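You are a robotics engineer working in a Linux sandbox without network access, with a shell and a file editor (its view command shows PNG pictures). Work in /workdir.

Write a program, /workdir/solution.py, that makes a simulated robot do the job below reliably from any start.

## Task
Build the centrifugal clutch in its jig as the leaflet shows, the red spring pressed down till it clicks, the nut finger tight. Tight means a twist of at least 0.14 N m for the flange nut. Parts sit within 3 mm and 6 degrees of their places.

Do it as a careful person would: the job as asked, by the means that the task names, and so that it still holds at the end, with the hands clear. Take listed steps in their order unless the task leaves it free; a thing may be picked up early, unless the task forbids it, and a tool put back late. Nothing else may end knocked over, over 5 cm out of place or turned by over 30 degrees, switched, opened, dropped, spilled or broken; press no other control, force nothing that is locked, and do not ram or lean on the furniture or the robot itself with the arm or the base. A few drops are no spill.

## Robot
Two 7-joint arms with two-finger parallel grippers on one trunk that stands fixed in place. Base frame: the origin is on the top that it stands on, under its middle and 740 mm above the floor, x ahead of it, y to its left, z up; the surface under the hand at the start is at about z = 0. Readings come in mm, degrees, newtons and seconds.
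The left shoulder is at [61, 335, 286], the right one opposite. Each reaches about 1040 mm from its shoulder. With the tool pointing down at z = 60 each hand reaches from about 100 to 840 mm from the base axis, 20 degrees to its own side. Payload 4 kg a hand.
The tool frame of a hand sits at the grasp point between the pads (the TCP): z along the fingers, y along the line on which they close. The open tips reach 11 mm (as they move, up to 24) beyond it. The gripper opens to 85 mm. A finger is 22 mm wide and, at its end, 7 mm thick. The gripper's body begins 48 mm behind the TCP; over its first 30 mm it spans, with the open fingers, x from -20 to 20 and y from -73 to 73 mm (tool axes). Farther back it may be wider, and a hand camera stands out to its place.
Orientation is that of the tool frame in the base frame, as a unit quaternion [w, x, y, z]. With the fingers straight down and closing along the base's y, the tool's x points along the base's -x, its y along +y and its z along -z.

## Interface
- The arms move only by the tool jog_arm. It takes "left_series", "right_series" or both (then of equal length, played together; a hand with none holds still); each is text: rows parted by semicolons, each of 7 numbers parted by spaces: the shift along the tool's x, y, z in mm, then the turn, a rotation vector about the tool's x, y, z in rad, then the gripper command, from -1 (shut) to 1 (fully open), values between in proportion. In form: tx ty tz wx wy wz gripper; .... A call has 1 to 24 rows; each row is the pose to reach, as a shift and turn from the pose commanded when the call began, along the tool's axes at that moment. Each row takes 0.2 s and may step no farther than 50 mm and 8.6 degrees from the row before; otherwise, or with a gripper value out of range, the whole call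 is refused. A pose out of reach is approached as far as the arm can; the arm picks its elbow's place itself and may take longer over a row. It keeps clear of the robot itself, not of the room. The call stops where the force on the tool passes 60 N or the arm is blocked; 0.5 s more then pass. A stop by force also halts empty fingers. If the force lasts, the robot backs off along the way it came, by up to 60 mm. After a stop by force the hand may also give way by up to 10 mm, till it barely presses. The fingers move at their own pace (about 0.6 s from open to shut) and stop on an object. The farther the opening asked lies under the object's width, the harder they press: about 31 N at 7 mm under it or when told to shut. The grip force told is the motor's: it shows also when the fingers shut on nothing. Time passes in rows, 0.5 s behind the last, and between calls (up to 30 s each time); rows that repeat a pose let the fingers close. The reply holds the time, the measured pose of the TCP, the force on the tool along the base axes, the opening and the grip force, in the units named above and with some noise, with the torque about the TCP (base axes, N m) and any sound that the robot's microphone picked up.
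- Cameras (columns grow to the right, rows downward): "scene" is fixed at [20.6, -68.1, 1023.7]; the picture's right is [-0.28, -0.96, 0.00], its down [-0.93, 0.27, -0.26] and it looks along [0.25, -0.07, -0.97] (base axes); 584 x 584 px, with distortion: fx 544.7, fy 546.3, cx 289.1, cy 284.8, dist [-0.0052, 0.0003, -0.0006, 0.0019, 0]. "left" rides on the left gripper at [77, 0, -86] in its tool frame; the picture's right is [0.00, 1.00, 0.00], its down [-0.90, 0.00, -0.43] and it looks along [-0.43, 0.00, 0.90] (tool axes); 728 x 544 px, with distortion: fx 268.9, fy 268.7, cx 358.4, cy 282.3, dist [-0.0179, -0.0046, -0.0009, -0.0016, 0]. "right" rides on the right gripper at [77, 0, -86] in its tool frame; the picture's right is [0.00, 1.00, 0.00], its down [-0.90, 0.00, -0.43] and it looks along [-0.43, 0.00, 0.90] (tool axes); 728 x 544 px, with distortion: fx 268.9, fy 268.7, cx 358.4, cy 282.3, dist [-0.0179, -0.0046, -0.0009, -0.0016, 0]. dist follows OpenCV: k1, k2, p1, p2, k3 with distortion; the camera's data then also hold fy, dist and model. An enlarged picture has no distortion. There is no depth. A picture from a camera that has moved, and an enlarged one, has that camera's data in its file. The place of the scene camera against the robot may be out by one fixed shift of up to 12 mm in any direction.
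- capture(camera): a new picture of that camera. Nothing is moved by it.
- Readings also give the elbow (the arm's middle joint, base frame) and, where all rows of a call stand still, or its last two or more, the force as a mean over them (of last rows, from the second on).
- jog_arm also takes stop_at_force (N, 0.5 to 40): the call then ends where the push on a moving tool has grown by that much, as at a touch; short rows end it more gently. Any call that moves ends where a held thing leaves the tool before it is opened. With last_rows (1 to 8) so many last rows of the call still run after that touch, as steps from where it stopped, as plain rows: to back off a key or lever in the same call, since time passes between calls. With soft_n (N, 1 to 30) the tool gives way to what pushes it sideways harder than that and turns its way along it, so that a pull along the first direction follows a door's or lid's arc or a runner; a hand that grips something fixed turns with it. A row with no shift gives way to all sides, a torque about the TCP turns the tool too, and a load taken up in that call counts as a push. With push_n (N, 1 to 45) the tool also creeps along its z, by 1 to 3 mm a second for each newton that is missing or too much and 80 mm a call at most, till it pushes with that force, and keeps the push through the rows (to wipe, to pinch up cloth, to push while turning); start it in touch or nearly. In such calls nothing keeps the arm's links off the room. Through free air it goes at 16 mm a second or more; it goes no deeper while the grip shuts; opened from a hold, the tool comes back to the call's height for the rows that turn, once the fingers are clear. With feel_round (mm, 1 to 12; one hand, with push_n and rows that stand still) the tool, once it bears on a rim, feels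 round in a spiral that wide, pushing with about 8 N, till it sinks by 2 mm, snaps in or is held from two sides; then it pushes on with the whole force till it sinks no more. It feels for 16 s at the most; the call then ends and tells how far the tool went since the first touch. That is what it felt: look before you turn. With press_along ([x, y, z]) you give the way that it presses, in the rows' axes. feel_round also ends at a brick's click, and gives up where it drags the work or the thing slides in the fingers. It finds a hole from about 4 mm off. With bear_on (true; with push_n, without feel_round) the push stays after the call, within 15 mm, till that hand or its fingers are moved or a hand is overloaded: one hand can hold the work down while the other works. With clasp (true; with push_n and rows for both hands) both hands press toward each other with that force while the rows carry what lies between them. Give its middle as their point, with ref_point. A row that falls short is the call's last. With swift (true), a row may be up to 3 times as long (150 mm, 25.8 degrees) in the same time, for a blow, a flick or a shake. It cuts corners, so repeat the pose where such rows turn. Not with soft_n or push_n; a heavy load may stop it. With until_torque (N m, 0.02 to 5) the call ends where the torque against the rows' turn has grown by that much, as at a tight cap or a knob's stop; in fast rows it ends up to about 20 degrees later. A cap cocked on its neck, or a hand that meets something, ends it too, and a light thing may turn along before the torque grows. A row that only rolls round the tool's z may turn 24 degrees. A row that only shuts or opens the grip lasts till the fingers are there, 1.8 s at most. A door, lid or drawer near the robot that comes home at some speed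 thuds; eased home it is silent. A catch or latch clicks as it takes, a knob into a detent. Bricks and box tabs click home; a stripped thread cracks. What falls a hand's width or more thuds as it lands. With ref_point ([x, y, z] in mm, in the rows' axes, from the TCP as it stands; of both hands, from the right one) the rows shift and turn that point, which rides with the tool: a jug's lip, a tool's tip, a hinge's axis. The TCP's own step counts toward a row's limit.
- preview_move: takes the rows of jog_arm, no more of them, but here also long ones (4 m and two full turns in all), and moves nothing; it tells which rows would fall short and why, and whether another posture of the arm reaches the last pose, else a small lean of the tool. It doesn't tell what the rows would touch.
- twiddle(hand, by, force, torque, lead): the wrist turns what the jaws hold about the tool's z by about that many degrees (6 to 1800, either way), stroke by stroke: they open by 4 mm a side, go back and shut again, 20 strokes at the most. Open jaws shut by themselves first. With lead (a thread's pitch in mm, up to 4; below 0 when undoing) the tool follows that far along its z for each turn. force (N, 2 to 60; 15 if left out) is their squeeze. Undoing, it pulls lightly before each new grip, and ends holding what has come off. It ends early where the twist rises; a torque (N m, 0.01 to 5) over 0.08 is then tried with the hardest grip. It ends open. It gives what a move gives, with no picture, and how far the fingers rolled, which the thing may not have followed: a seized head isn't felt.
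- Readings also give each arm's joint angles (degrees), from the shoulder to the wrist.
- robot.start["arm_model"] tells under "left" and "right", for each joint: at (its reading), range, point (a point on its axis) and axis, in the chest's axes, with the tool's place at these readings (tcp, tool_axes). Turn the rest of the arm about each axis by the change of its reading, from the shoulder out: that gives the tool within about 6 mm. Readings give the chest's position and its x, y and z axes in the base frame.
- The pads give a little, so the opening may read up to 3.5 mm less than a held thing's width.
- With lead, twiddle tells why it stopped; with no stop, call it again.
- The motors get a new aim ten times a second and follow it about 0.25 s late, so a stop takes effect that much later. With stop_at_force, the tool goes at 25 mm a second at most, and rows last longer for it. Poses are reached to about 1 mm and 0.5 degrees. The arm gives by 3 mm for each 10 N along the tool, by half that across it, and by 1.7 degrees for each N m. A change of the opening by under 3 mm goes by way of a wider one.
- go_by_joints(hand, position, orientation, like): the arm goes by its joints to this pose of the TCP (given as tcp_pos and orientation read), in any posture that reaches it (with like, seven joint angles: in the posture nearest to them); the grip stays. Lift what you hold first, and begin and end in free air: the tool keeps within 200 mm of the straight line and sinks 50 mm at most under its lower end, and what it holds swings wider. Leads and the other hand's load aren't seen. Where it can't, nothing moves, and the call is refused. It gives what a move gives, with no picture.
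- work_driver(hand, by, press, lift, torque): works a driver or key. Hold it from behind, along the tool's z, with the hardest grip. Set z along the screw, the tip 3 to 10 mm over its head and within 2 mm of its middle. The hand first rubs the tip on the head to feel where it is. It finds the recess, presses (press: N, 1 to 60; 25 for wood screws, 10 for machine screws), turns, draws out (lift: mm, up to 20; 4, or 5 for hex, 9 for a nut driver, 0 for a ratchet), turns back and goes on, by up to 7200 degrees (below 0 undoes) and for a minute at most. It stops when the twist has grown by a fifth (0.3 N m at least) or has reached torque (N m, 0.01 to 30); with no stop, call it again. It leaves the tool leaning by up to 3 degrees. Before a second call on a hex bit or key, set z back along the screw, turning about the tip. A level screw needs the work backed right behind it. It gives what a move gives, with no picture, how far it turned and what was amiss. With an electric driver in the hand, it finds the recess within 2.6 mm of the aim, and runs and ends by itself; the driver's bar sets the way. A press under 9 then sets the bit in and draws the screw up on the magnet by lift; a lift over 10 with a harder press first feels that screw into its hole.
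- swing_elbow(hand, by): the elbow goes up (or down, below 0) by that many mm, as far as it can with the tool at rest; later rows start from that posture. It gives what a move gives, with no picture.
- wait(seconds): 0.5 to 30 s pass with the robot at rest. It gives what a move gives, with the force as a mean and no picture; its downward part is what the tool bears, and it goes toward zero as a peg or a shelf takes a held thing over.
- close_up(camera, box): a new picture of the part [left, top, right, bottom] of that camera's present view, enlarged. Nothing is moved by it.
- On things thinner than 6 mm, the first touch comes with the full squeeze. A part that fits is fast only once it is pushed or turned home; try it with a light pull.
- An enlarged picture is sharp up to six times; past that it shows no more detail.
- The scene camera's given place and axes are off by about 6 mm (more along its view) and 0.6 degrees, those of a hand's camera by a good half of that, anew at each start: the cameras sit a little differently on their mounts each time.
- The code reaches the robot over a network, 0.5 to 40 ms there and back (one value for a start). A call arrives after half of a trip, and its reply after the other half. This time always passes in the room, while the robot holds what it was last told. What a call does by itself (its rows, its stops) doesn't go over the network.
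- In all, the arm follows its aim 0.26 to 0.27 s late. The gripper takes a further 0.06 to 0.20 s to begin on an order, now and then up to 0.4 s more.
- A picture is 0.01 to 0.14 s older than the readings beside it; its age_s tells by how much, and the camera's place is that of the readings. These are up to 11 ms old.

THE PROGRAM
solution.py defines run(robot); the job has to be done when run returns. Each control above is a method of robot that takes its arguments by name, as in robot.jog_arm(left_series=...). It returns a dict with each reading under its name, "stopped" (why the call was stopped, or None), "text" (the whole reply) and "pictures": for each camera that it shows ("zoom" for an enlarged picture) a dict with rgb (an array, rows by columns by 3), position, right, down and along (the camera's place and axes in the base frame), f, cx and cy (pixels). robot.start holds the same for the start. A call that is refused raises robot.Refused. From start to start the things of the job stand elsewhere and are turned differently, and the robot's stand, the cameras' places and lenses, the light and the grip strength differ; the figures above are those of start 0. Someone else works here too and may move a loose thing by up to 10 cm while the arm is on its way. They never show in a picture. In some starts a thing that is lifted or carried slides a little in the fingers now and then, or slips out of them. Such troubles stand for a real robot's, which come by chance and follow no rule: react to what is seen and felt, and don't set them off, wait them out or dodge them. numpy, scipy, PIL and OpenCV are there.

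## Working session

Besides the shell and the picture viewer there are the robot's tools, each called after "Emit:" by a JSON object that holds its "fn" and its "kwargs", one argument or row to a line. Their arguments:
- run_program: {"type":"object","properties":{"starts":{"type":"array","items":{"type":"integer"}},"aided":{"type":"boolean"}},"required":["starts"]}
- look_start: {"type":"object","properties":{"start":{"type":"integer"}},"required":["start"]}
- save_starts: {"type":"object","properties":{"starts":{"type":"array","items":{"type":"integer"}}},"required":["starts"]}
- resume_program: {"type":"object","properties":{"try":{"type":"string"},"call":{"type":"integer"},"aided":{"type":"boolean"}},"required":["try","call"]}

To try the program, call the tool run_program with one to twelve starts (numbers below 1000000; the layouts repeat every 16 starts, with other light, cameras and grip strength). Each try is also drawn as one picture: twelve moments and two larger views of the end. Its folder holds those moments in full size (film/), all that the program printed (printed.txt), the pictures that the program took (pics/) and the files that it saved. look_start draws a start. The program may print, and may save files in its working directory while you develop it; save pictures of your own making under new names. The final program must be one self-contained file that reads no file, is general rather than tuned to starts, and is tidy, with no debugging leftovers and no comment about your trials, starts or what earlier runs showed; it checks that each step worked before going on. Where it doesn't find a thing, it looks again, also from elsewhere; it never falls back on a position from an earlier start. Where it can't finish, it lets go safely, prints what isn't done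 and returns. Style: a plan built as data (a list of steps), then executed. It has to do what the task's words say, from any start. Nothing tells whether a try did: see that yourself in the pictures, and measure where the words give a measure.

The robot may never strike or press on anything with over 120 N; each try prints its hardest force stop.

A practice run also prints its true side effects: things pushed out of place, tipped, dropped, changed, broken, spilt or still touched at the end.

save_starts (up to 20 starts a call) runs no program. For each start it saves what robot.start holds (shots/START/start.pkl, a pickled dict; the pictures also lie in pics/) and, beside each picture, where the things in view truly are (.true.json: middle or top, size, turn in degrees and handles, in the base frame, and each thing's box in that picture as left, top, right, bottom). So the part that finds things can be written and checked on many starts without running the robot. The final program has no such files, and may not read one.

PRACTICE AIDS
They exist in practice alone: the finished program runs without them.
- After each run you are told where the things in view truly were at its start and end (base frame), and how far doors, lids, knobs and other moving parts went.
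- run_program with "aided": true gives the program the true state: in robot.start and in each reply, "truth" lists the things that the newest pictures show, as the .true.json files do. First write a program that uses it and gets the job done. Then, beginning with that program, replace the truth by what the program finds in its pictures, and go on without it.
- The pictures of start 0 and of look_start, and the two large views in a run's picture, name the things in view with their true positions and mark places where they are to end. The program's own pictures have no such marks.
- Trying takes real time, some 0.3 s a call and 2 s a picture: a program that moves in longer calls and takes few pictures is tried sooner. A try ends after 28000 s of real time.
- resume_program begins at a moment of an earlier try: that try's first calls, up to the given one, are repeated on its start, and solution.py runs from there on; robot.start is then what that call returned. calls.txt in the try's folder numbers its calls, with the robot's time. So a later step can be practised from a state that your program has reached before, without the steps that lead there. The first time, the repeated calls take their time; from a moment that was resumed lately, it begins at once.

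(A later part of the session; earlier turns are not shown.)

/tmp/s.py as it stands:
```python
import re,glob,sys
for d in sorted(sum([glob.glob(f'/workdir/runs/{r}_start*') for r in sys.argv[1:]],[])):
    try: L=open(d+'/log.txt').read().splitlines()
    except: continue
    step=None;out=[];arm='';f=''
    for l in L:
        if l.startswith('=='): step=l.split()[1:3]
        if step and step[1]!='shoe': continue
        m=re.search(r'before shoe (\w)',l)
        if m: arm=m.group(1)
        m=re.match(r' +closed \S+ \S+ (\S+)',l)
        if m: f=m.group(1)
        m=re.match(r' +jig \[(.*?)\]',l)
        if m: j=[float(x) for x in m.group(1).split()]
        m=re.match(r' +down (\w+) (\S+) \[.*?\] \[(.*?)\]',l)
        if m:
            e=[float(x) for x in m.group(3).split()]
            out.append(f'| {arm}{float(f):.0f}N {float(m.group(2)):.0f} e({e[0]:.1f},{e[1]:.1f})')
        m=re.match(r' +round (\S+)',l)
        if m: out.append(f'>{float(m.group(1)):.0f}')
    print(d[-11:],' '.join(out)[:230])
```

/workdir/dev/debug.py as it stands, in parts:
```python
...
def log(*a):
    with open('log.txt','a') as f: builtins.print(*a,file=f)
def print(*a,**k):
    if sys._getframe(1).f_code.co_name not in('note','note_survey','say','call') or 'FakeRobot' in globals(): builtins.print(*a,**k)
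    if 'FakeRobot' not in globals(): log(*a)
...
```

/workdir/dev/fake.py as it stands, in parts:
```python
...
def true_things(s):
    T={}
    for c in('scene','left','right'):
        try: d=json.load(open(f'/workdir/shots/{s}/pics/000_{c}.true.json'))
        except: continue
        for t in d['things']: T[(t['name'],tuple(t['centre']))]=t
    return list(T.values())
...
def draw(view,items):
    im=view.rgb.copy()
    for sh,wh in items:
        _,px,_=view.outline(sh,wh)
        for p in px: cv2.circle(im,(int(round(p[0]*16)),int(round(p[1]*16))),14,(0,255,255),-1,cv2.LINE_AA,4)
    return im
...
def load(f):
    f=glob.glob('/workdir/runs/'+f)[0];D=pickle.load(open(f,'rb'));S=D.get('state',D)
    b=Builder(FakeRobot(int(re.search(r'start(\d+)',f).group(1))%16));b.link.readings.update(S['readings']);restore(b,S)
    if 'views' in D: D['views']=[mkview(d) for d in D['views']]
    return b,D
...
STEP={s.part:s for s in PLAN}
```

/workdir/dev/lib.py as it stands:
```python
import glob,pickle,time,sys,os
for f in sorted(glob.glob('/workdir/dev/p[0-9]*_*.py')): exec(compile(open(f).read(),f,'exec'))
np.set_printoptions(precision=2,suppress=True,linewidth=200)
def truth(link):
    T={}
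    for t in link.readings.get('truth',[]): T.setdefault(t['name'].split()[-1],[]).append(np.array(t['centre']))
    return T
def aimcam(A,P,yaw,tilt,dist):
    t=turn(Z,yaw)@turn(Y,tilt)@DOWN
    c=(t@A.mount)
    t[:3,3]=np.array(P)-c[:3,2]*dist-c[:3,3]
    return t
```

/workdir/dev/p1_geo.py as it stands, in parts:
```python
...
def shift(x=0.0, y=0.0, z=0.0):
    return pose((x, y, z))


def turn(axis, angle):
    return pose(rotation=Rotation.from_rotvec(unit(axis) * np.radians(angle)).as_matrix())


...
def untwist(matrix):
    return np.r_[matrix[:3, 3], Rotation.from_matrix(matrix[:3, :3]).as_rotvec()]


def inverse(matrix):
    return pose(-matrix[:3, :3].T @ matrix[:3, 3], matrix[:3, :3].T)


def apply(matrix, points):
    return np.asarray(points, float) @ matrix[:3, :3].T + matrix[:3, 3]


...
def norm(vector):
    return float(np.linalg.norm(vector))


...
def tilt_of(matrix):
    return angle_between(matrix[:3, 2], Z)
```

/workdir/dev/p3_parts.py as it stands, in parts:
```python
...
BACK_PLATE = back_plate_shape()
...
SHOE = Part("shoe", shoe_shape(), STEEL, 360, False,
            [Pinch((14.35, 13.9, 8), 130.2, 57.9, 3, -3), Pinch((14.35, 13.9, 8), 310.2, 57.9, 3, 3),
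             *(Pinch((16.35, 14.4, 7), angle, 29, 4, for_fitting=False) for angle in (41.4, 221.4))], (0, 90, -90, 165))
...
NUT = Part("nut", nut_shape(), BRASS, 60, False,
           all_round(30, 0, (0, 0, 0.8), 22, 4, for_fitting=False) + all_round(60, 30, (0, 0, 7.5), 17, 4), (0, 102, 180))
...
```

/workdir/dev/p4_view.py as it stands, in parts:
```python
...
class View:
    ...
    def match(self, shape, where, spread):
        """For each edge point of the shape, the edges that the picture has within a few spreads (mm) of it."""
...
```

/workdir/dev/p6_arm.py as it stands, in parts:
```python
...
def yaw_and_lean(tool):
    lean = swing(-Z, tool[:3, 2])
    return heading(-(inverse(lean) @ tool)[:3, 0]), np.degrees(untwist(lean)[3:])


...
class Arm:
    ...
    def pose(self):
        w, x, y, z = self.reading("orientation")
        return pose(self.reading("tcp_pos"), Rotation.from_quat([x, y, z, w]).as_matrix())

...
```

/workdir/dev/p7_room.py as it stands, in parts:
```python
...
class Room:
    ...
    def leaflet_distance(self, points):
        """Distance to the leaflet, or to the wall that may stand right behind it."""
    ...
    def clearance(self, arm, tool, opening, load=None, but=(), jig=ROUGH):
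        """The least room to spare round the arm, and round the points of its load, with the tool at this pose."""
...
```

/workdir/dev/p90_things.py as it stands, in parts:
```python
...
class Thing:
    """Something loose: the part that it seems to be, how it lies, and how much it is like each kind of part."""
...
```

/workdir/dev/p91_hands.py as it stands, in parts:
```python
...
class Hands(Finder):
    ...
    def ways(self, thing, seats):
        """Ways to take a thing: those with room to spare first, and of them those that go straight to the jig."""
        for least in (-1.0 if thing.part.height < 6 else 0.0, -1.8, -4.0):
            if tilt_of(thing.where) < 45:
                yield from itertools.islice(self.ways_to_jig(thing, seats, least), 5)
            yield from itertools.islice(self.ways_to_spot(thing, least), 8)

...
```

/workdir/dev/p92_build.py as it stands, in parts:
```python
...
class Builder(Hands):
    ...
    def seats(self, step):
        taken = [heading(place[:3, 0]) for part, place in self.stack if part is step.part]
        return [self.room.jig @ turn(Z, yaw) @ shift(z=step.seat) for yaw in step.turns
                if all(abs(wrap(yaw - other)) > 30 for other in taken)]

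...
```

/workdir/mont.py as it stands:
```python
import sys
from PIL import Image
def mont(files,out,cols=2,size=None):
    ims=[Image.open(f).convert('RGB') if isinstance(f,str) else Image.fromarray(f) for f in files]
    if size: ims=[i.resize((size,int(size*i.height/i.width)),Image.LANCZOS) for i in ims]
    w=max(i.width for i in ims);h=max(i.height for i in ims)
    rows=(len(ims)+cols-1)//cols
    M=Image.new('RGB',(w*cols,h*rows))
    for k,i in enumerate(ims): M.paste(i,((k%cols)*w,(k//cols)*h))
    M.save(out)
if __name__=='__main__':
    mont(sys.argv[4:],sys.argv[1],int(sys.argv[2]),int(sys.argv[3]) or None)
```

```bash
cd /workdir && cat log.sh; python3 /tmp/s.py 019 | tail -45; ./log.sh 019_start40 170 | sed -n 1,75p
```

```text
#!/bin/bash
sed -E 's/(left|right)_//g; s/array//g; s/np.float64//g; s/  +/ /g; s/ \(the readings are from after the stop\)//; s/; the commanded pose is now the measured one//' runs/$1/$(test -f runs/$1/log.txt && echo log.txt || echo printed.txt) | grep -v -E '^ seen (4|8|13) ' | cut -c1-${2:-170}
019_start31 | r37N -0 e(0.8,-0.6) | l37N -1 e(0.5,-0.2) | l38N 5 e(-0.1,-0.1)
019_start32 | l32N -1 e(0.4,-0.3) | r32N 5 e(0.8,-0.1) | r33N 5 e(0.2,0.4)
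019_start33 | l30N 0 e(0.7,0.8) | r30N 5 e(1.0,-0.4) | l29N 6 e(-0.3,0.6)
019_start34 | r28N -0 e(-1.0,-0.3) | l28N 4 e(0.1,-0.4) | l28N 5 e(-0.4,-0.0)
019_start35 | l26N -1 e(0.0,-0.7) | l26N 5 e(-0.0,-0.3) | r25N 5 e(0.1,-0.5)
019_start36 | l37N -0 e(0.3,-0.5) | l37N 5 e(0.3,-0.5) | r37N 5 e(0.3,-0.2)
019_start37 | l33N -1 e(-0.2,-0.2) | r32N 5 e(0.3,0.1) | r34N 6 e(-0.1,-0.4)
019_start39 | l36N -0 e(0.2,-0.1) | r37N 4 e(-0.2,0.2) | r36N 4 e(0.1,0.1)
019_start40 | l22N 23 e(0.1,-0.5) >15 >16 | r23N 25 e(-0.3,0.3) >-1 | r24N 25 e(-0.9,0.1) >16 >8 | l23N 16 e(-0.3,0.1) >13 >11 | l23N 22 e(1.3,1.1) >14 >11 | l23N 15 e(-0.1,-0.5) >13 >12 | l23N 22 e(0.1,0.2) >14 | l23N 22 e(0.9,0.1) >15 >13 |
019_start43 | l28N 22 e(0.0,-1.1) >-1 | r28N 4 e(0.2,0.2) | l28N 5 e(0.1,0.3)
019_start46 | r33N 0 e(-0.1,0.5) | l33N 1 e(0.1,-0.1) | r33N 5 e(0.3,0.5)
 1 c56 t1509 survey 6: shoe 0.95 [ 148 -130 22]; washer 0.93 [ 209 -285 16]; shoe 0.91 [101 4 8]; shoe 0.89 [155 139 22]; bush 0.83 [ 196 -329 23]; drum 0.77 [ 395 -148 3
== first shoe c56
 2 c62 t1596 inspect shoe {'shoe': 0.77} at [ 149.6 -129.7 21.7] tilt 0.6
 3 c65 t1617 before shoe left jig=True open=71.9 (26.00518163507708, ([ 0., -0., 0.])) 0.76 at [ 149.5 -129.7 21.6] tilt 0.1
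 descent False 0.04 False [-0.5, -0.4, 0.1] [ 1.03 -0.14 -0.04] c67
 closed 57.9 57.9 22.0 [0.4, -0.2, 0.0] c68
 in hand [0.75 0.77] across 0.3 tipped 0.1 spin -0.0 slid False [-0.35 0.14 0.08] [-0.77 0.15 0.66] 57.9 c73
 4 c73 t1660 held shoe at [249.1 -44.9 132.2] tilt 0.4
 jig [-0.04 0.33 0. -0. -0. -0. ] 0.7 c74
 down True 22.54 [-0.7, 0.7, -0.1] [ 0.11 -0.52 0. -0.01 0.18 -0.11] c79
 !! jog_arm stopped in row 2 (left hand): it sank and bears again, or is held from two sides c80
 round 15.26 c80
 !! jog_arm stopped in row 2 (left hand): it sank and bears again, or is held from two sides c81
 round 15.56 c81
first shoe: the shoe doesn't come up.
 seen 0 0.13 [-0.96 2.62 -2.8 ] 7.0 1.5 c90
 5 c90 t1765 seated shoe 0.55 at None tilt None
 6 c97 t1848 inspect shoe {'shoe': 0.75} at [101.7 4.2 7.5] tilt 1.2
 7 c100 t1876 before shoe left jig=False open=43 (164.18054803792086, ([2.73, 9.62, 0. ])) 0.71 at [101.4 4.2 7.6] tilt 0.2
 descent False -0.6 False [-1.0, 0.1, 0.5] [-0.01 0.03 0.6 ] c106
 closed 28.6 29 22.1 [-0.3, -0.6, 0.6] c107
 in hand [0.8 0.8] across 0.3 tipped 0.2 spin -0.2 slid False [-0.35 -0.07 0.03] [-0.6 -0.1 0.41] 28.6 c113
 8 c113 t1926 held shoe at [ 279.4 -171. 47. ] tilt 0.4
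 9 c128 t1993 inspect shoe {'shoe': 0.76} at [ 281.2 -170.6 21.9] tilt 1.0
 10 c131 t2011 before shoe right jig=True open=71.9 (-110.12720300278569, ([ 0., -0., 0.])) 0.79 at [ 281.1 -170.7 21.8] tilt 0.2
 descent False -0.67 False [-0.1, -0.4, 0.1] [0.98 0.26 0.67] c137
 closed 57.7 57.9 23.1 [-0.8, 0.6, 1.0] c138
 in hand [0.82 0.83] across 0.0 tipped 0.2 spin 0.1 slid False [-0.08 -0.02 0.07] [-0.45 -0.01 0.57] 57.7 c143
 11 c143 t2048 held shoe at [284.3 -36.8 131.6] tilt 0.2
 jig [ 0.17 -0.03 -0. -0. 0. -0.75] 0.61 c144
 down True 24.87 [-0.1, -0.2, 0.0] [-0.33 0.31 0. 0.03 -0.02 0.06] c151
 !! jog_arm stopped in row 2 (right hand): it sank and bears again, or is held from two sides c152
 round -1.15 c152
 seen 0 0.78 [ 0.94 -0.73 -0.01] 1.7 0.0 c160
 12 c160 t2132 seated shoe 0.7818869353326512 at [286.9 -36.7 61.2] tilt 1.7
Done: first shoe.
== second shoe c160
 13 c166 t2159 inspect shoe {'shoe': 0.79} at [154.7 139. 21.5] tilt 1.3
 14 c170 t2176 before shoe right jig=True open=71.9 (-149.48606256719367, ([ 0., -0., 0.])) 0.84 at [154.5 138.9 21.5] tilt 0.3
 descent False -0.71 False [0.3, -1.4, 0.4] [-0.35 1.22 0.71] c174
 closed 58.0 57.9 23.8 [0.0, -0.2, 0.0] c175
 in hand [0.66 0.68] across 0.1 tipped 1.5 spin 0.2 slid False [ 0.05 -0.07 0.02] [-0.22 -0.06 0.32] 58.0 c181
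 15 c181 t2209 held shoe at [251.2 -44. 131.5] tilt 0.3
 jig [-0.42 -0.38 0. 0. -0. 1.61] 0.44 c182
 down True 25.14 [0.4, -1.0, -0.2] [-0.94 0.15 -0.01 0.42 0.04 0.1 ] c192
 !! jog_arm stopped in row 2 (right hand): it sank and bears again, or is held from two sides c193
 round 16.36 c193
 !! jog_arm stopped in row 2 (right hand): it sank and bears again, or is held from two sides c194
 round 8.17 c194
 in hand [0.29 0.68] across 0.6 tipped 15.1 spin 1.5 slid True [-0.42 0.24 0. ] [ 1.92 -0.21 -3.28] 58.4 c199
 16 c199 t2288 held shoe at [248.9 -43.3 134.5] tilt 15.0
second shoe: the shoe has slid too far in the fingers.
 in hand [0.73 0.75] across 0.1 tipped 1.0 spin 0.6 slid False [-0.09 -0.05 -0.01] [-0.02 -0.05 -0.07] 58.4 c204
 17 c204 t2310 held shoe at [241.6 69.9 46.2] tilt 0.5
 18 c220 t2363 inspect shoe {'shoe': 0.74} at [240.8 69.3 21.7] tilt 0.8
 19 c223 t2376 before shoe left jig=True open=71.9 (42.724573980150865, ([ 0., -0., 0.])) 0.76 at [240.6 69.7 21.5] tilt 0.0
 descent False 0.06 False [-0.2, -0.2, -0.3] [-0.88 -0.61 -0.06] c225
 closed 58.1 57.9 22.6 [0.3, -0.8, 0.7] c226
 in hand [0.74 0.77] across 0.2 tipped 0.4 spin -0.0 slid False [-0.1 0.13 0.1 ] [-0.55 0.15 0.74] 58.1 c232
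 20 c232 t2410 held shoe at [250.2 -45.2 132.1] tilt 0.3
 jig [ 0.68 -0.22 -0. -0. 0. -0.85] 0.6 c233
 down True 15.52 [-0.1, 0.7, -0.1] [-0.28 0.05 0.01 0.02 0.12 0.31] c243
 round 12.64 c244
 round 10.97 c245
 in hand [0.36 0.77] across 1.2 tipped 10.8 spin -2.6 slid True [0.05 0.07 0.01] [-0.19 0.09 -1.74] 58.5 c250
 21 c250 t2568 held shoe at [250.4 -44.7 133.4] tilt 11.0
 jig [-1.01 0.9 0. -0. -0. -0. ] 0.57 c251
 down True 21.51 [0.1, 1.2, 0.5] [ 1.32 1.08 -0.2 -0.05 -0.03 -0.05] c256
 !! jog_arm stopped in row 2 (left hand): it sank and bears again, or is held from two sides c257
 round 14.01 c257
 round 10.51 c258
 in hand [0.33 0.79] across 1.9 tipped 9.5 spin -4.1 slid True [-0.87 0.21 -0.02] [-0.06 0.03 -3.13] 57.8 c263
 22 c263 t2671 held shoe at [250.4 -43.3 135.4] tilt 9.5
second shoe: the shoe has slid too far in the fingers.
 in hand [0.78 0.78] across 0.0 tipped 0.1 spin -0.0 slid False [-0.02 -0.03 -0.02] [ 0.08 -0.03 -0.16] 57.8 c269
```

```bash
cd /workdir && ls runs/019_start40 | grep -v '^n[0-9]' | head -20; ls runs/019_start40/pics | head; cat > /tmp/d.py <<'E'
exec(open('/workdir/dev/fake.py').read())
ims=[]
for f in ('019_start40/n004*pkl','019_start40/n011*pkl','019_start40/n015*pkl','019_start43/n004*pkl'):
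    b,D=load(f);v=D['views'][0]
    ims.append(draw(v,[(SHOE.shape,D['where']),(BACK_PLATE,b.room.jig)]))
    print(f,untwist(b.room.jig),[untwist(a.correction)*[1,1,1,57,57,57] for a in b.arms],ims[-1].shape)
mont(ims,'/tmp/a.png',2,800)
for s in (8,):
  for t in true_things(s):
    if 'plate' in t['name']: print(t)
E
python3 /tmp/d.py
```

```text
calls.txt
film
film.png
log.txt
pics
printed.txt
solution.py
state0056.pkl
state0160.pkl
state0787.pkl
000_left.json
000_left.png
000_right.json
000_right.png
000_scene.json
000_scene.png
006_zoom.json
006_zoom.png
011_zoom.json
011_zoom.png
019_start40/n004*pkl [270.31 -50.21  13.97  -0.    -0.     0.01] [array([ 1.02,  2.85,  0.14,  0.27,  0.4 , -0.46]), array([ 2.01, -2.36,  3.88, -0.52, -0.16, -0.46])] (543, 728, 3)
019_start40/n011*pkl [270.27 -49.89  13.97  -0.    -0.     0.01] [array([ 1.02,  2.85,  0.14,  0.27,  0.4 , -0.46]), array([ 2.01, -2.36,  3.88, -0.52, -0.16, -0.46])] (543, 728, 3)
019_start40/n015*pkl [270.44 -49.92  13.97  -0.    -0.    -0.01] [array([ 1.02,  2.85,  0.14,  0.27,  0.4 , -0.46]), array([ 2.01, -2.36,  3.88, -0.52, -0.16, -0.46])] (543, 728, 3)
019_start43/n004*pkl [320.18 -49.88  14.04  -0.    -0.     0.  ] [array([ 0.35,  0.  ,  6.36, -0.36,  0.17,  0.3 ]), array([-1.85, -0.15,  3.89,  0.07, -0.05, -0.4 ])] (543, 728, 3)
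{'name': 'clutch back plate', 'centre': [270.0, -50.0, 63.0], 'size': [71.0, 71.0, 97.0], 'yaw': -90.0, 'tilt': 0, 'foot_top_z': [14.0, 111.0], 'box': [443, 2, 544, 103]}
```

View /tmp/a.png

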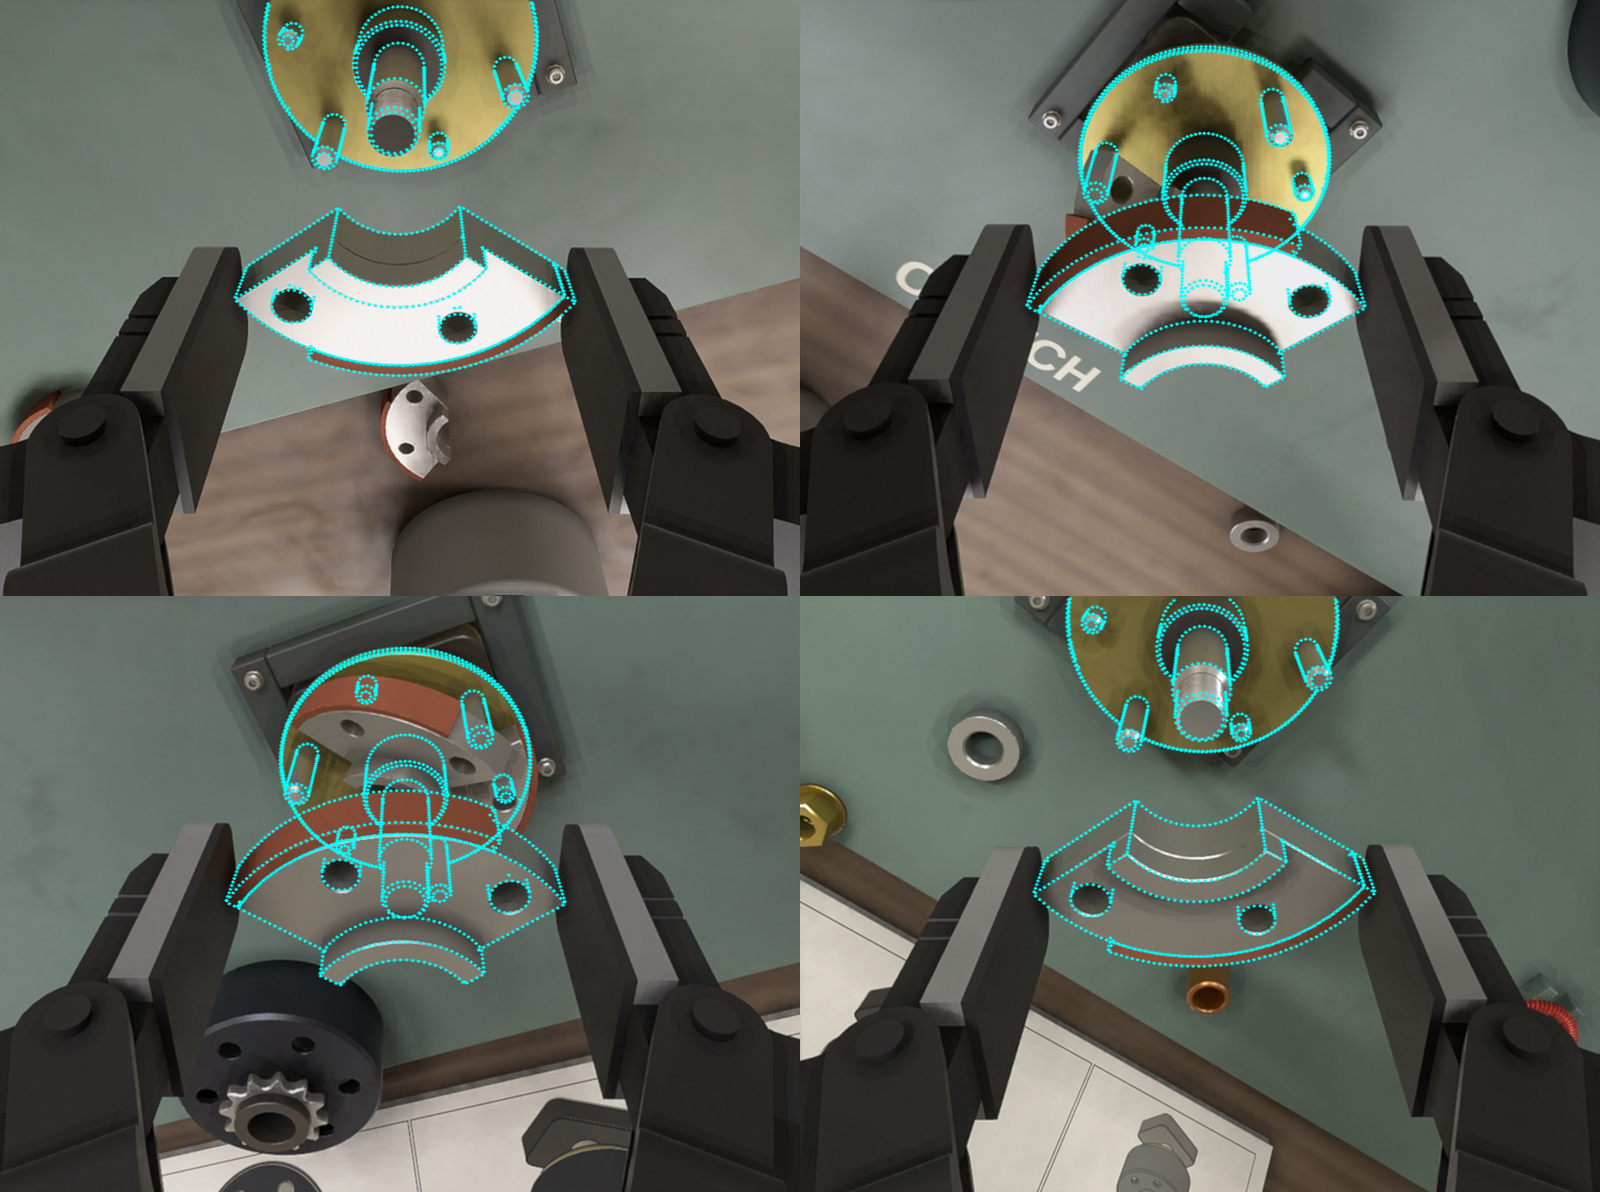

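```bash
cd /workdir && cat > /tmp/r.py <<'E'
import glob,re,collections
R=collections.defaultdict(list)
for f in sorted(glob.glob('runs/01[5-9]*/log.txt')):
    step=None
    for l in open(f):
        m=re.match(r'== (.*) c\d+',l)
        if m: step=m.group(1).split()[-1]
        m=re.match(r'\s+down (\w+) (\S+)',l)
        if m: R[step].append([f[5:16],float(m.group(2))])
        m=re.match(r'\s+round (\S+)',l)
        if m: R[step][-1].append(float(m.group(1)))
for k,v in R.items():
    print(k,len(v),'|'.join(f"{x[0]} {x[1]:.0f}"+''.join(f'>{g:.0f}' for g in x[2:]) for x in v if len(x)>2))
E
python3 /tmp/r.py; ./log.sh 019_start34 210 | sed -n '/== flange/,$p' | grep -v survey | head -70
```

```text
shoe 54 019_start40 23>15>16|019_start40 25>-1|019_start40 25>16>8|019_start40 16>13>11|019_start40 22>14>11|019_start40 15>13>12|019_start40 22>14|019_start40 22>15>13|019_start40 15>13>13|019_start40 22>14|019_start40 21>13>12|019_start40 20>13>13|019_start40 16>15>13|019_start40 15>14>14|019_start40 22>16|019_start40 16>13>12|019_start40 21>13>12|019_start40 15>12>11|019_start40 16>15>13|019_start40 20>13>12|019_start43 22>-1
spring 10 019_start33 4>0
cover 10 019_start31 28>3|019_start33 5>3|019_start39 28>3
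spacer 10 019_start36 24>0
bush 10 019_start35 15>-1|019_start36 17>0|019_start39 31>0|019_start43 16>-1|019_start46 16>-1
drum 10 019_start43 15>-1
washer 10 019_start36 13>3|019_start43 13>3
nut 10 019_start34 10>7|019_start43 10>7
== flange nut c544
 53 c552 t4321 inspect nut {'nut': 0.68} at [ 454.6 -108.2 9. ] tilt 152.9
 54 c556 t4394 before nut right jig=False open=27 (-97.69039287464612, ([-29.87, -24.32, 0. ])) 0.80 at [ 454.4 -108.6 8.8] tilt 153.3
 descent True 19.77 False [0.9, 0.2, 0.7] [ -0.2 0.61 -19.77] c562
flange nut: the fingers met something beside the nut.
 57 c599 t4500 inspect nut {'nut': 0.7} at [ 454.6 -108.5 8.7] tilt 153.0
 58 c605 t4622 before nut left jig=False open=27 (96.7046816850047, ([ 32.05, -24.72, 0. ])) 0.79 at [ 454.8 -107.3 8.9] tilt 152.9
 descent True 20.3 False [-0.5, 1.4, 0.2] [ -0.48 1.08 -20.3 ] c610
flange nut: the fingers met something beside the nut.
 61 c650 t4769 inspect nut {'nut': 0.69} at [ 454.6 -108.5 9. ] tilt 152.8
 62 c656 t4907 before nut left jig=False open=36 (25.550481463635272, ([-18.01, 8.47, 0. ])) 0.86 at [ 454.6 -108.4 8.8] tilt 152.9
 descent True 4.04 False [0.1, -0.6, 1.5] [ 0.83 0.09 -4.04] c659
flange nut: the fingers met something beside the nut.
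 65 c698 t5037 inspect nut {'nut': 0.7} at [ 454.4 -108.3 9.3] tilt 153.1
 66 c705 t5120 before nut left jig=False open=27 (79.7538254264815, ([-40.21, -22.12, 0. ])) 0.86 at [ 454.7 -108.4 9.1] tilt 153.1
 descent True 17.3 False [1.3, 0.3, 0.1] [ -0.1 -0.04 -17.3 ] c711
flange nut: the fingers met something beside the nut.
 69 c753 t5279 inspect nut {'nut': 0.7} at [ 454.5 -108.6 8.7] tilt 153.2
 70 c759 t5425 before nut left jig=False open=27 (96.88535603718888, ([ 32.01, -24.42, 0. ])) 0.79 at [ 454.7 -107.7 8.8] tilt 153.1
 descent True 19.41 False [-0.6, 0.5, 0.8] [ -0.81 -0.06 -19.41] c761
flange nut: the fingers met something beside the nut.
 73 c801 t5534 inspect nut {'nut': 0.69} at [ 454.5 -108.5 8.7] tilt 153.1
 74 c808 t5697 before nut left jig=False open=31 (25.1066053982725, ([-16.81, 8.97, 0. ])) 0.86 at [ 454.8 -108.3 8.6] tilt 153.1
 descent False 1.78 False [1.4, -0.2, 2.9] [-0.02 -2.06 -1.78] c811
 closed 20.9 22 32.2 [1.3, -0.7, 2.8] c812
 in hand [0.81 0.81] across 1.1 tipped 1.6 spin -1.8 slid False [ 1.29 -0.36 0.05] [ 0.62 -0.22 1. ] 20.9 c818
 75 c818 t5723 held nut at [ 300.2 -140. 48.1] tilt 101.9
 76 c834 t5755 inspect nut {'nut': 0.66} at [ 302.3 -138.3 24.3] tilt 93.6
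 77 c840 t5780 before nut left jig=False open=31 (30.68157676673834, ([ 5.52, -24.08, 0. ])) 0.73 at [ 302.6 -138.3 24.1] tilt 93.0
 descent False 0.4 False [0.4, 0.0, -0.1] [-0.78 -0.53 -0.4 ] c842
 closed 20.4 17 31.4 [-0.2, -0.5, -0.5] c843
flange nut: the nut is not in the fingers.
 79 c857 t5821 inspect nut {'nut': 0.63} at [ 302.4 -138.6 24.6] tilt 93.6
 80 c860 t5846 before nut right jig=False open=31 (29.517174033539405, ([-4.78, -6.85, 0. ])) 0.72 at [ 302.1 -138.7 24.3] tilt 93.3
 descent False -1.03 False [0.3, -0.4, 0.4] [ 0.13 -0.1 1.03] c864
 closed 20.8 17 31.6 [0.0, -0.4, -0.4] c865
flange nut: the nut is not in the fingers.
 82 c876 t5884 inspect nut {'nut': 0.65} at [ 302.5 -138.5 24.5] tilt 93.2
 83 c882 t5959 before nut left jig=False open=27 (30.312566550660414, ([21.11, 8.57, 0. ])) 0.68 at [ 302.6 -138.6 24.2] tilt 93.1
 descent False 1.55 False [-0.1, -0.4, 0.8] [ 0.49 -0.74 -1.55] c887
 closed 22.0 22 27.3 [0.0, -0.7, 1.0] c888
 in hand [0.71 0.74] across 0.2 tipped 0.4 spin 0.1 slid False [ 0.02 -0.12 0.04] [-0.83 -0.13 1.35] 22.0 c895
 84 c895 t6009 held nut at [361.7 -80.3 50.5] tilt 40.2
 85 c911 t6052 inspect nut {'nut': 0.75} at [357.4 -86.1 21. ] tilt 0.2
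 86 c914 t6061 before nut right jig=True open=31 (-148.75357406266616, ([ 0., -0., 0.])) 0.82 at [357.4 -86.1 20.7] tilt 0.3
 descent False -0.26 False [-0.8, 0.2, 0.0] [0.65 0.09 0.26] c917
 closed 16.9 17 27.9 [0.7, 0.0, 0.0] c918
 in hand [0.65 0.72] across 0.2 tipped 1.0 spin 0.2 slid False [0.21 0.11 0.04] [-1.8 0.08 2.68] 16.9 c923
 87 c923 t6087 held nut at [270.5 -0.7 128.3] tilt 0.1
 down True 10.32 [0.0, -0.6, 0.5] [ 1.03 0.34 0. 0.08 -0.03 0.27] c925
 round 7.12 c926
 twiddle mean force: [0.14, -0.12, -0.11] | wrist_torque: [0.02, -0.02, -0.01] | grip_width: 34.2 | mean force: [-0.13, -0.18, -0.16] | wrist_torque: [-0.03, 0.0, 0.0] | grip_width: 25.7 | fingers rolled: 960.0
 twiddle mean force: [0.05, 0.05, -0.13] | wrist_torque: [0.01, -0.03, -0.01] | grip_width: 34.2 | mean force: [0.02, 0.15, 0.03] | wrist_torque: [0.0, 0.0, -0.02] | grip_width: 26.3 | fingers rolled: 900.0 | s
 !! twiddle the twist at the wrist rose to the torque asked for c929
 twiddle mean force: [-0.22, -0.03, 0.1] | wrist_torque: [0.01, 0.0, 0.0] | grip_width: 34.2 | mean force: [0.0, 0.05, 0.04] | wrist_torque: [0.02, -0.01, 0.0] | grip_width: 26.3 | fingers rolled: 244.0 | strok
 !! twiddle the twist at the wrist rose to the torque asked for c930
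 twiddle mean force: [0.18, -0.19, -0.25] | wrist_torque: [0.0, 0.03, -0.02] | grip_width: 34.2 | mean force: [-0.16, -0.1, 0.06] | wrist_torque: [0.0, -0.01, 0.0] | grip_width: 26.3 | fingers rolled: 1.0 | str
 seen 0 0.81 [0.07 0.01 0.11] 0.1 28.0 c938
 seen 0 0.81 [0.07 0.01 0.12] 0.1 28.3 c938
 seen 0 0.81 [0.07 0.01 0.11] 0.1 28.6 c938
 88 c938 t6820 seated nut 0.8089437159039955 at [270. -0.2 106. ] tilt 0.1
Done: flange nut.
```

```bash
cd /workdir && python3 mont.py /tmp/a.png 2 760 runs/019_start34/n053*jpg runs/019_start34/n054*jpg runs/019_start34/n058*jpg runs/019_start34/n055*jpg runs/019_start34/n076*jpg runs/019_start34/n077*jpg; sed -n 555,566p runs/019_start34/calls.txt | cut -c1-260
```

```text
555 1279.5 s swing_elbow
556 1279.6 s close_up
557 1281.3 s jog_arm
558 1282.2 s jog_arm
559 1283.1 s jog_arm
560 1284.1 s jog_arm
561 1285.0 s jog_arm
562 1286.2 s jog_arm
563 1287.7 s jog_arm
564 1289.0 s jog_arm
565 1289.6 s preview_move
566 1292.5 s jog_arm
```

View /tmp/a.png

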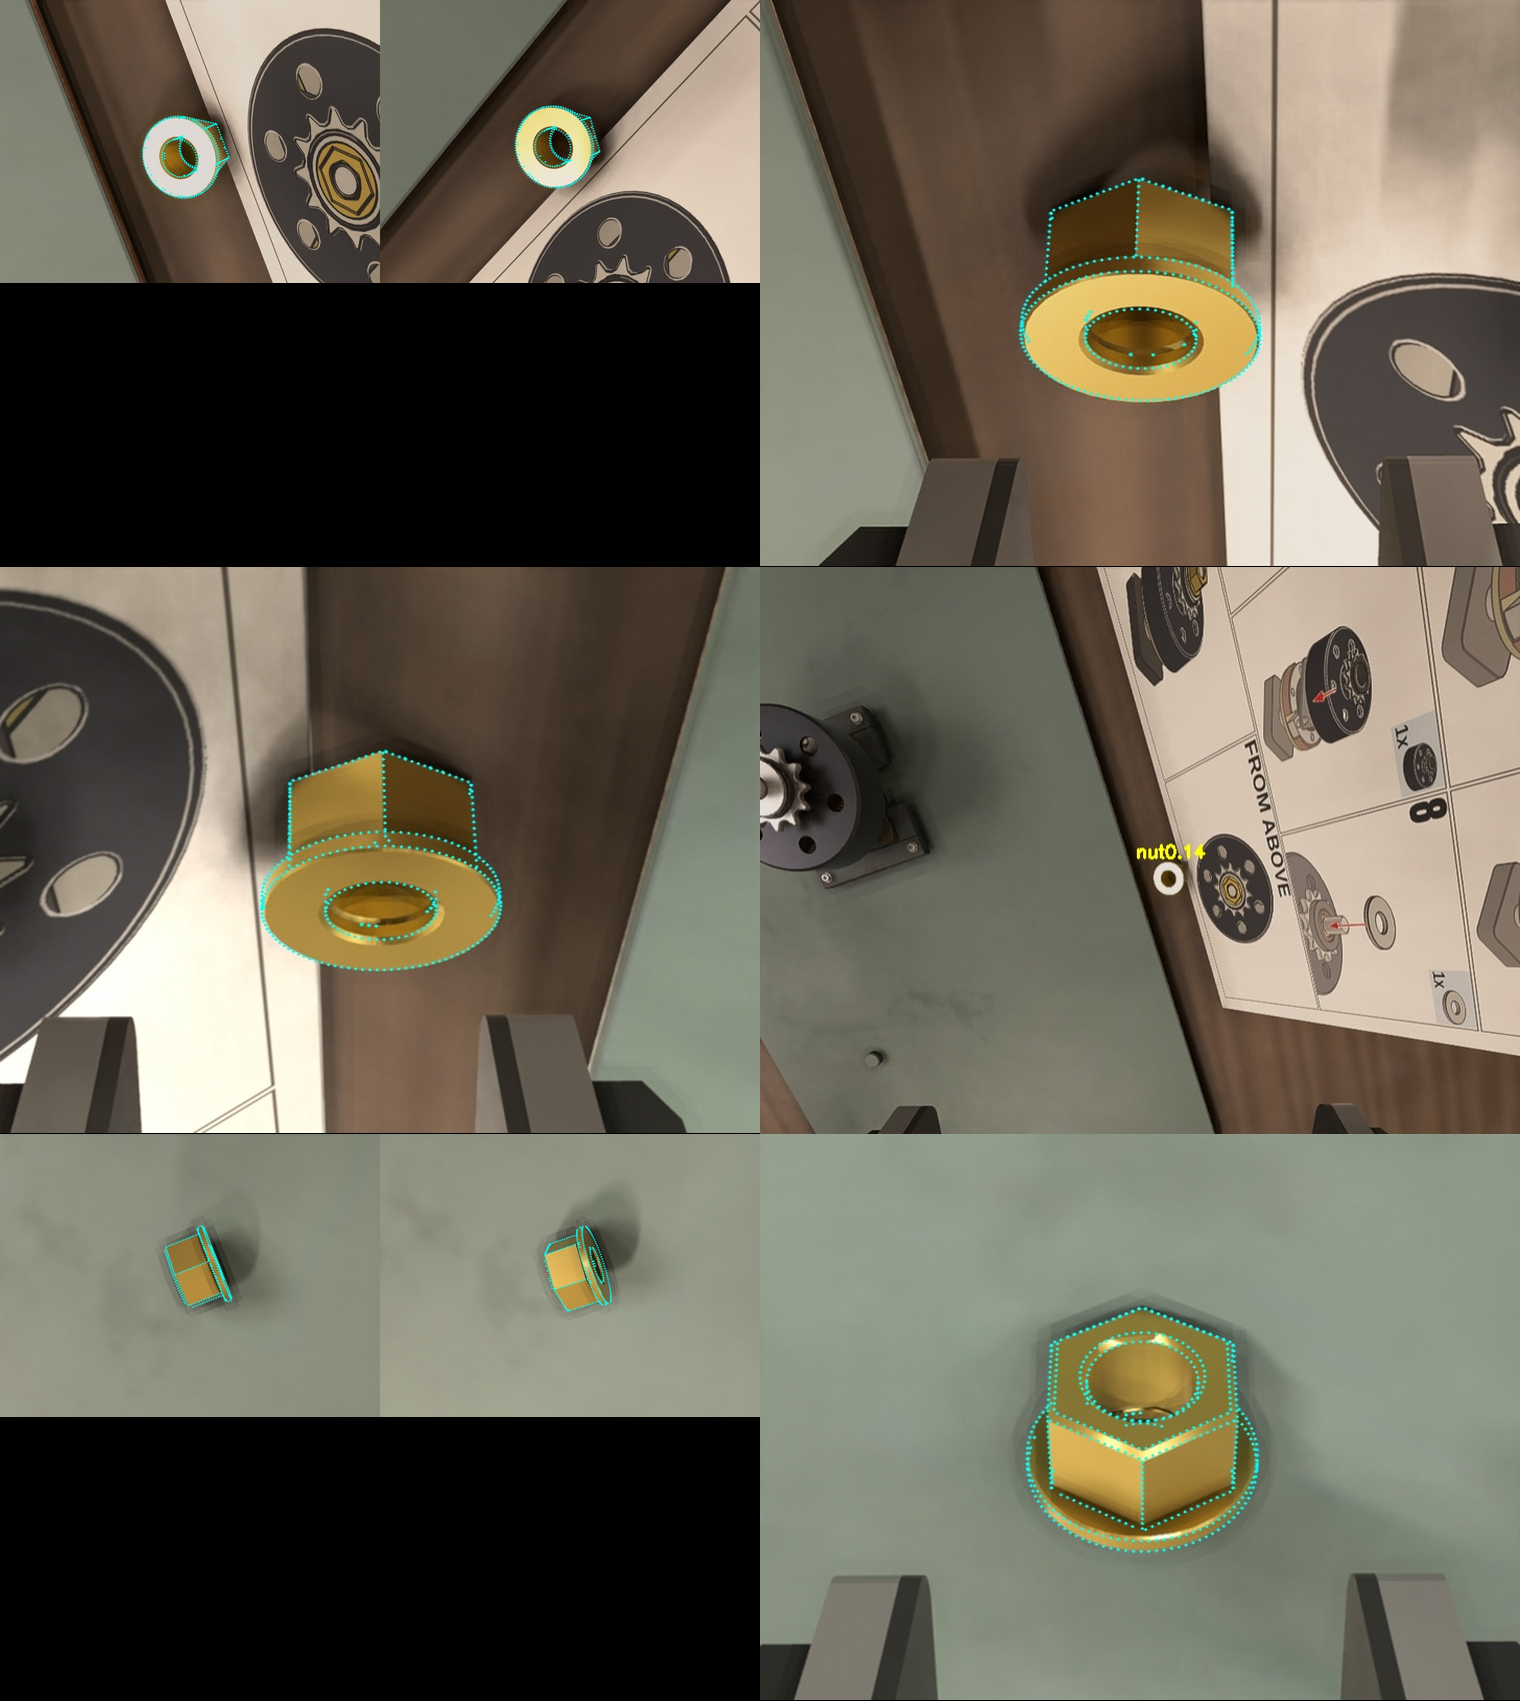

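```bash
cd /workdir && cat > /tmp/d.py <<'E'
exec(open('/workdir/dev/fake.py').read())
b,D=load('019_start34/n053*pkl');r=b.room
t=[t for t in true_things(2) if t['name'].split()[-1]=='leaflet'][0];print(t)
L=pose((*t['centre'][:2],0))@turn(Z,t['yaw'])@shift(y=-96.5)
print(untwist(L),untwist(r.leaflet))
th=Thing(NUT,D['where']);r.things=[x for x in r.things if norm(x.middle-th.middle)>15]+[th]
print(apply(inverse(r.leaflet),th.middle), r.leaflet_distance(apply(th.where,NUT.shape.corners)).min())
t0=time.time()
for k,w in enumerate(b.ways(th,b.seats(STEP[NUT]))):
    tool=th.where@w.grip.tool
    print(w.arm.name,w.opening,w.width,yaw_and_lean(tool),[round(r.clearance(w.arm,tool@shift(z=z),w.opening,but=[th]),1) for z in(0,-10,-20,-30)],round(tilt_of(w.goal)),round(time.time()-t0))
    if k>18: break
E
python3 /tmp/d.py; ./log.sh 019_start34 400 | grep -n -i 'nut' | head -12 | cut -c1-420
```

```text
{'name': 'clutch leaflet', 'centre': [560.0, 0.0, 133.0], 'size': [420.0, 193.0, 265.0], 'yaw': -90.0, 'tilt': 0, 'foot_top_z': [0.0, 265.0], 'box': [223, 221, 680, 458]}
[463.5   -0.     0.     0.     0.    -1.57] [463.38   0.57  -0.     0.     0.    -1.57]
[108.81  -8.84   8.99] 1.6358984582147422
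right 27 22 (-97.69039287464612, array([-29.87, -24.32,   0.  ])) [-3.5, -0.9, -1.0, 6.7] 102 47
right 31 22 (-97.69039287464612, array([-29.87, -24.32,   0.  ])) [-3.9, -2.0, -1.0, 6.9] 102 48
right 31 22 (-97.69039287464612, array([-29.87, -24.32,   0.  ])) [-3.1, -2.4, -0.0, 7.8] 102 50
right 31 22 (-80.30515471541698, array([ 42.49, -22.52,   0.  ])) [-3.7, -2.1, -1.4, 5.2] 102 54
left 27 22 (-97.69039287464612, array([-29.87, -24.32,   0.  ])) [-3.5, -0.9, -1.0, 6.7] 102 61
left 27 22 (97.04642482422527, array([ 32.23, -24.57,   0.  ])) [-3.6, -0.9, -1.1, 5.7] 102 62
left 31 22 (-97.69039287464612, array([-29.87, -24.32,   0.  ])) [-3.9, -2.0, -1.0, 6.9] 102 64
left 31 22 (97.04642482422527, array([ 32.23, -24.57,   0.  ])) [-3.9, -2.1, -1.6, 6.0] 102 65
1: 1 c54 t1424 survey 6: spacer 0.90 [ 340 -220 18]; shoe 0.88 [240 308 22]; bush 0.87 [136 81 23]; nut 0.87 [ 456 -106 10]; shoe 0.86 [234 99 22]; washer 0.83 [ 211 -230 16]; spring 0.70 [328 222 16]; cover 0.62 [217 227 17]; drum 0.55 [ 99 -162 23]; shoe 0.52 [118 135 8]; spacer 0.24 [ 126 -112 12]
98: 35 c355 t2858 survey 1: washer 1.00 [ 213 -231 16]; nut 0.87 [ 456 -106 10]; drum 0.63 [ 101 -158 23]
99: 36 c378 t3036 survey 6: nut 0.87 [ 456 -106 10]; washer 0.84 [ 211 -230 16]; drum 0.60 [ 99 -162 23]
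101: 38 c394 t3241 survey 1: washer 0.90 [ 213 -231 16]; nut 0.87 [ 456 -106 10]; drum 0.62 [ 100 -159 22]
104: 41 c445 t3945 survey 9: nut 0.87 [ 456 -106 10]; washer 0.76 [ 211 -231 16]; drum 0.41 [ 107 -156 21]
132:== flange nut c544
133: 53 c552 t4321 inspect nut {'nut': 0.68} at [ 454.6 -108.2 9. ] tilt 152.9
134: 54 c556 t4394 before nut right jig=False open=27 (-97.69039287464612, ([-29.87, -24.32, 0. ])) 0.80 at [ 454.4 -108.6 8.8] tilt 153.3
136:flange nut: the fingers met something beside the nut.
138: 56 c590 t4466 survey 6: nut 0.35 [ 454 -111 6]
139: 57 c599 t4500 inspect nut {'nut': 0.7} at [ 454.6 -108.5 8.7] tilt 153.0
140: 58 c605 t4622 before nut left jig=False open=27 (96.7046816850047, ([ 32.05, -24.72, 0. ])) 0.79 at [ 454.8 -107.3 8.9] tilt 152.9
```

```bash
cd /workdir && cat > /tmp/d.py <<'E'
exec(open('/workdir/dev/fake.py').read())
for s in (2,1010,1026):
    print(s,[(t['name'],t['centre'],t['tilt']) for t in true_things(s) if 'nut' in t['name']])
for s in sorted(int(s) for s in os.listdir('shots')):
    o=[(t['name'],t['centre'],t['tilt']) for t in true_things(s) if t['tilt']>30]
    if o: print(s,s%16,o)
E
python3 /tmp/d.py; grep -h "survey 6" runs/0*_start2/log.txt runs/0*_start18/log.txt | head -3 | cut -c1-400
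```

```text
2 [('flange nut', [454.0, -108.0, 9.0], 154)]
1010 [('flange nut', [454.0, -108.0, 9.0], 154)]
1026 [('flange nut', [454.0, -109.0, 9.0], 154)]
0 0 [('drum spacer', [450.0, 10.0, 4.0], 180)]
2 2 [('clutch shoe', [117.0, 136.0, 15.0], 32), ('flange nut', [454.0, -108.0, 9.0], 154)]
8 8 [('flange nut', [202.0, -400.0, 6.0], 180)]
12 12 [('clutch shoe', [163.0, -130.0, 15.0], 90)]
1000 8 [('flange nut', [202.0, -400.0, 6.0], 180)]
1004 12 [('clutch shoe', [163.0, -130.0, 15.0], 90)]
1008 0 [('drum spacer', [450.0, 10.0, 4.0], 180)]
1010 2 [('clutch shoe', [117.0, 136.0, 15.0], 32), ('flange nut', [454.0, -108.0, 9.0], 154)]
1016 8 [('flange nut', [202.0, -400.0, 6.0], 180)]
1020 12 [('clutch shoe', [163.0, -130.0, 15.0], 90)]
1024 0 [('drum spacer', [450.0, 10.0, 4.0], 180)]
1026 2 [('clutch shoe', [117.0, 136.0, 15.0], 32), ('flange nut', [454.0, -109.0, 9.0], 154)]
1032 8 [('flange nut', [202.0, -400.0, 6.0], 180)]
1036 12 [('clutch shoe', [163.0, -130.0, 15.0], 90)]
  1 c54 t1334 survey 6: shoe 1.20 [232 100  22]; shoe 0.98 [241 307  22]; spacer 0.92 [ 338 -219   18]; washer 0.90 [ 211 -228   27]; cover 0.89 [226 225  15]; bush 0.76 [135  83  23]; spring 0.71 [322 225  16]; shoe 0.65 [115 138   8]; drum 0.47 [ 109 -161   20]; nut 0.37 [ 453 -110    6]; shoe 0.27 [ 123 -233   15]; spacer 0.22 [151  -7  26]grep: runs/0*_start2/log.txt: No such file or directory
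```

```bash
cd /workdir && ls -d runs/*_start18 runs/*_start2; for d in $(ls -d runs/*_start18); do echo $d; ./log.sh $(basename $d) 210 | sed -n '/== flange/,$p' | grep -v -E 'survey|twiddle' | head -24; done
```

```text
runs/008_start2
runs/014_start18
runs/014_start18
```

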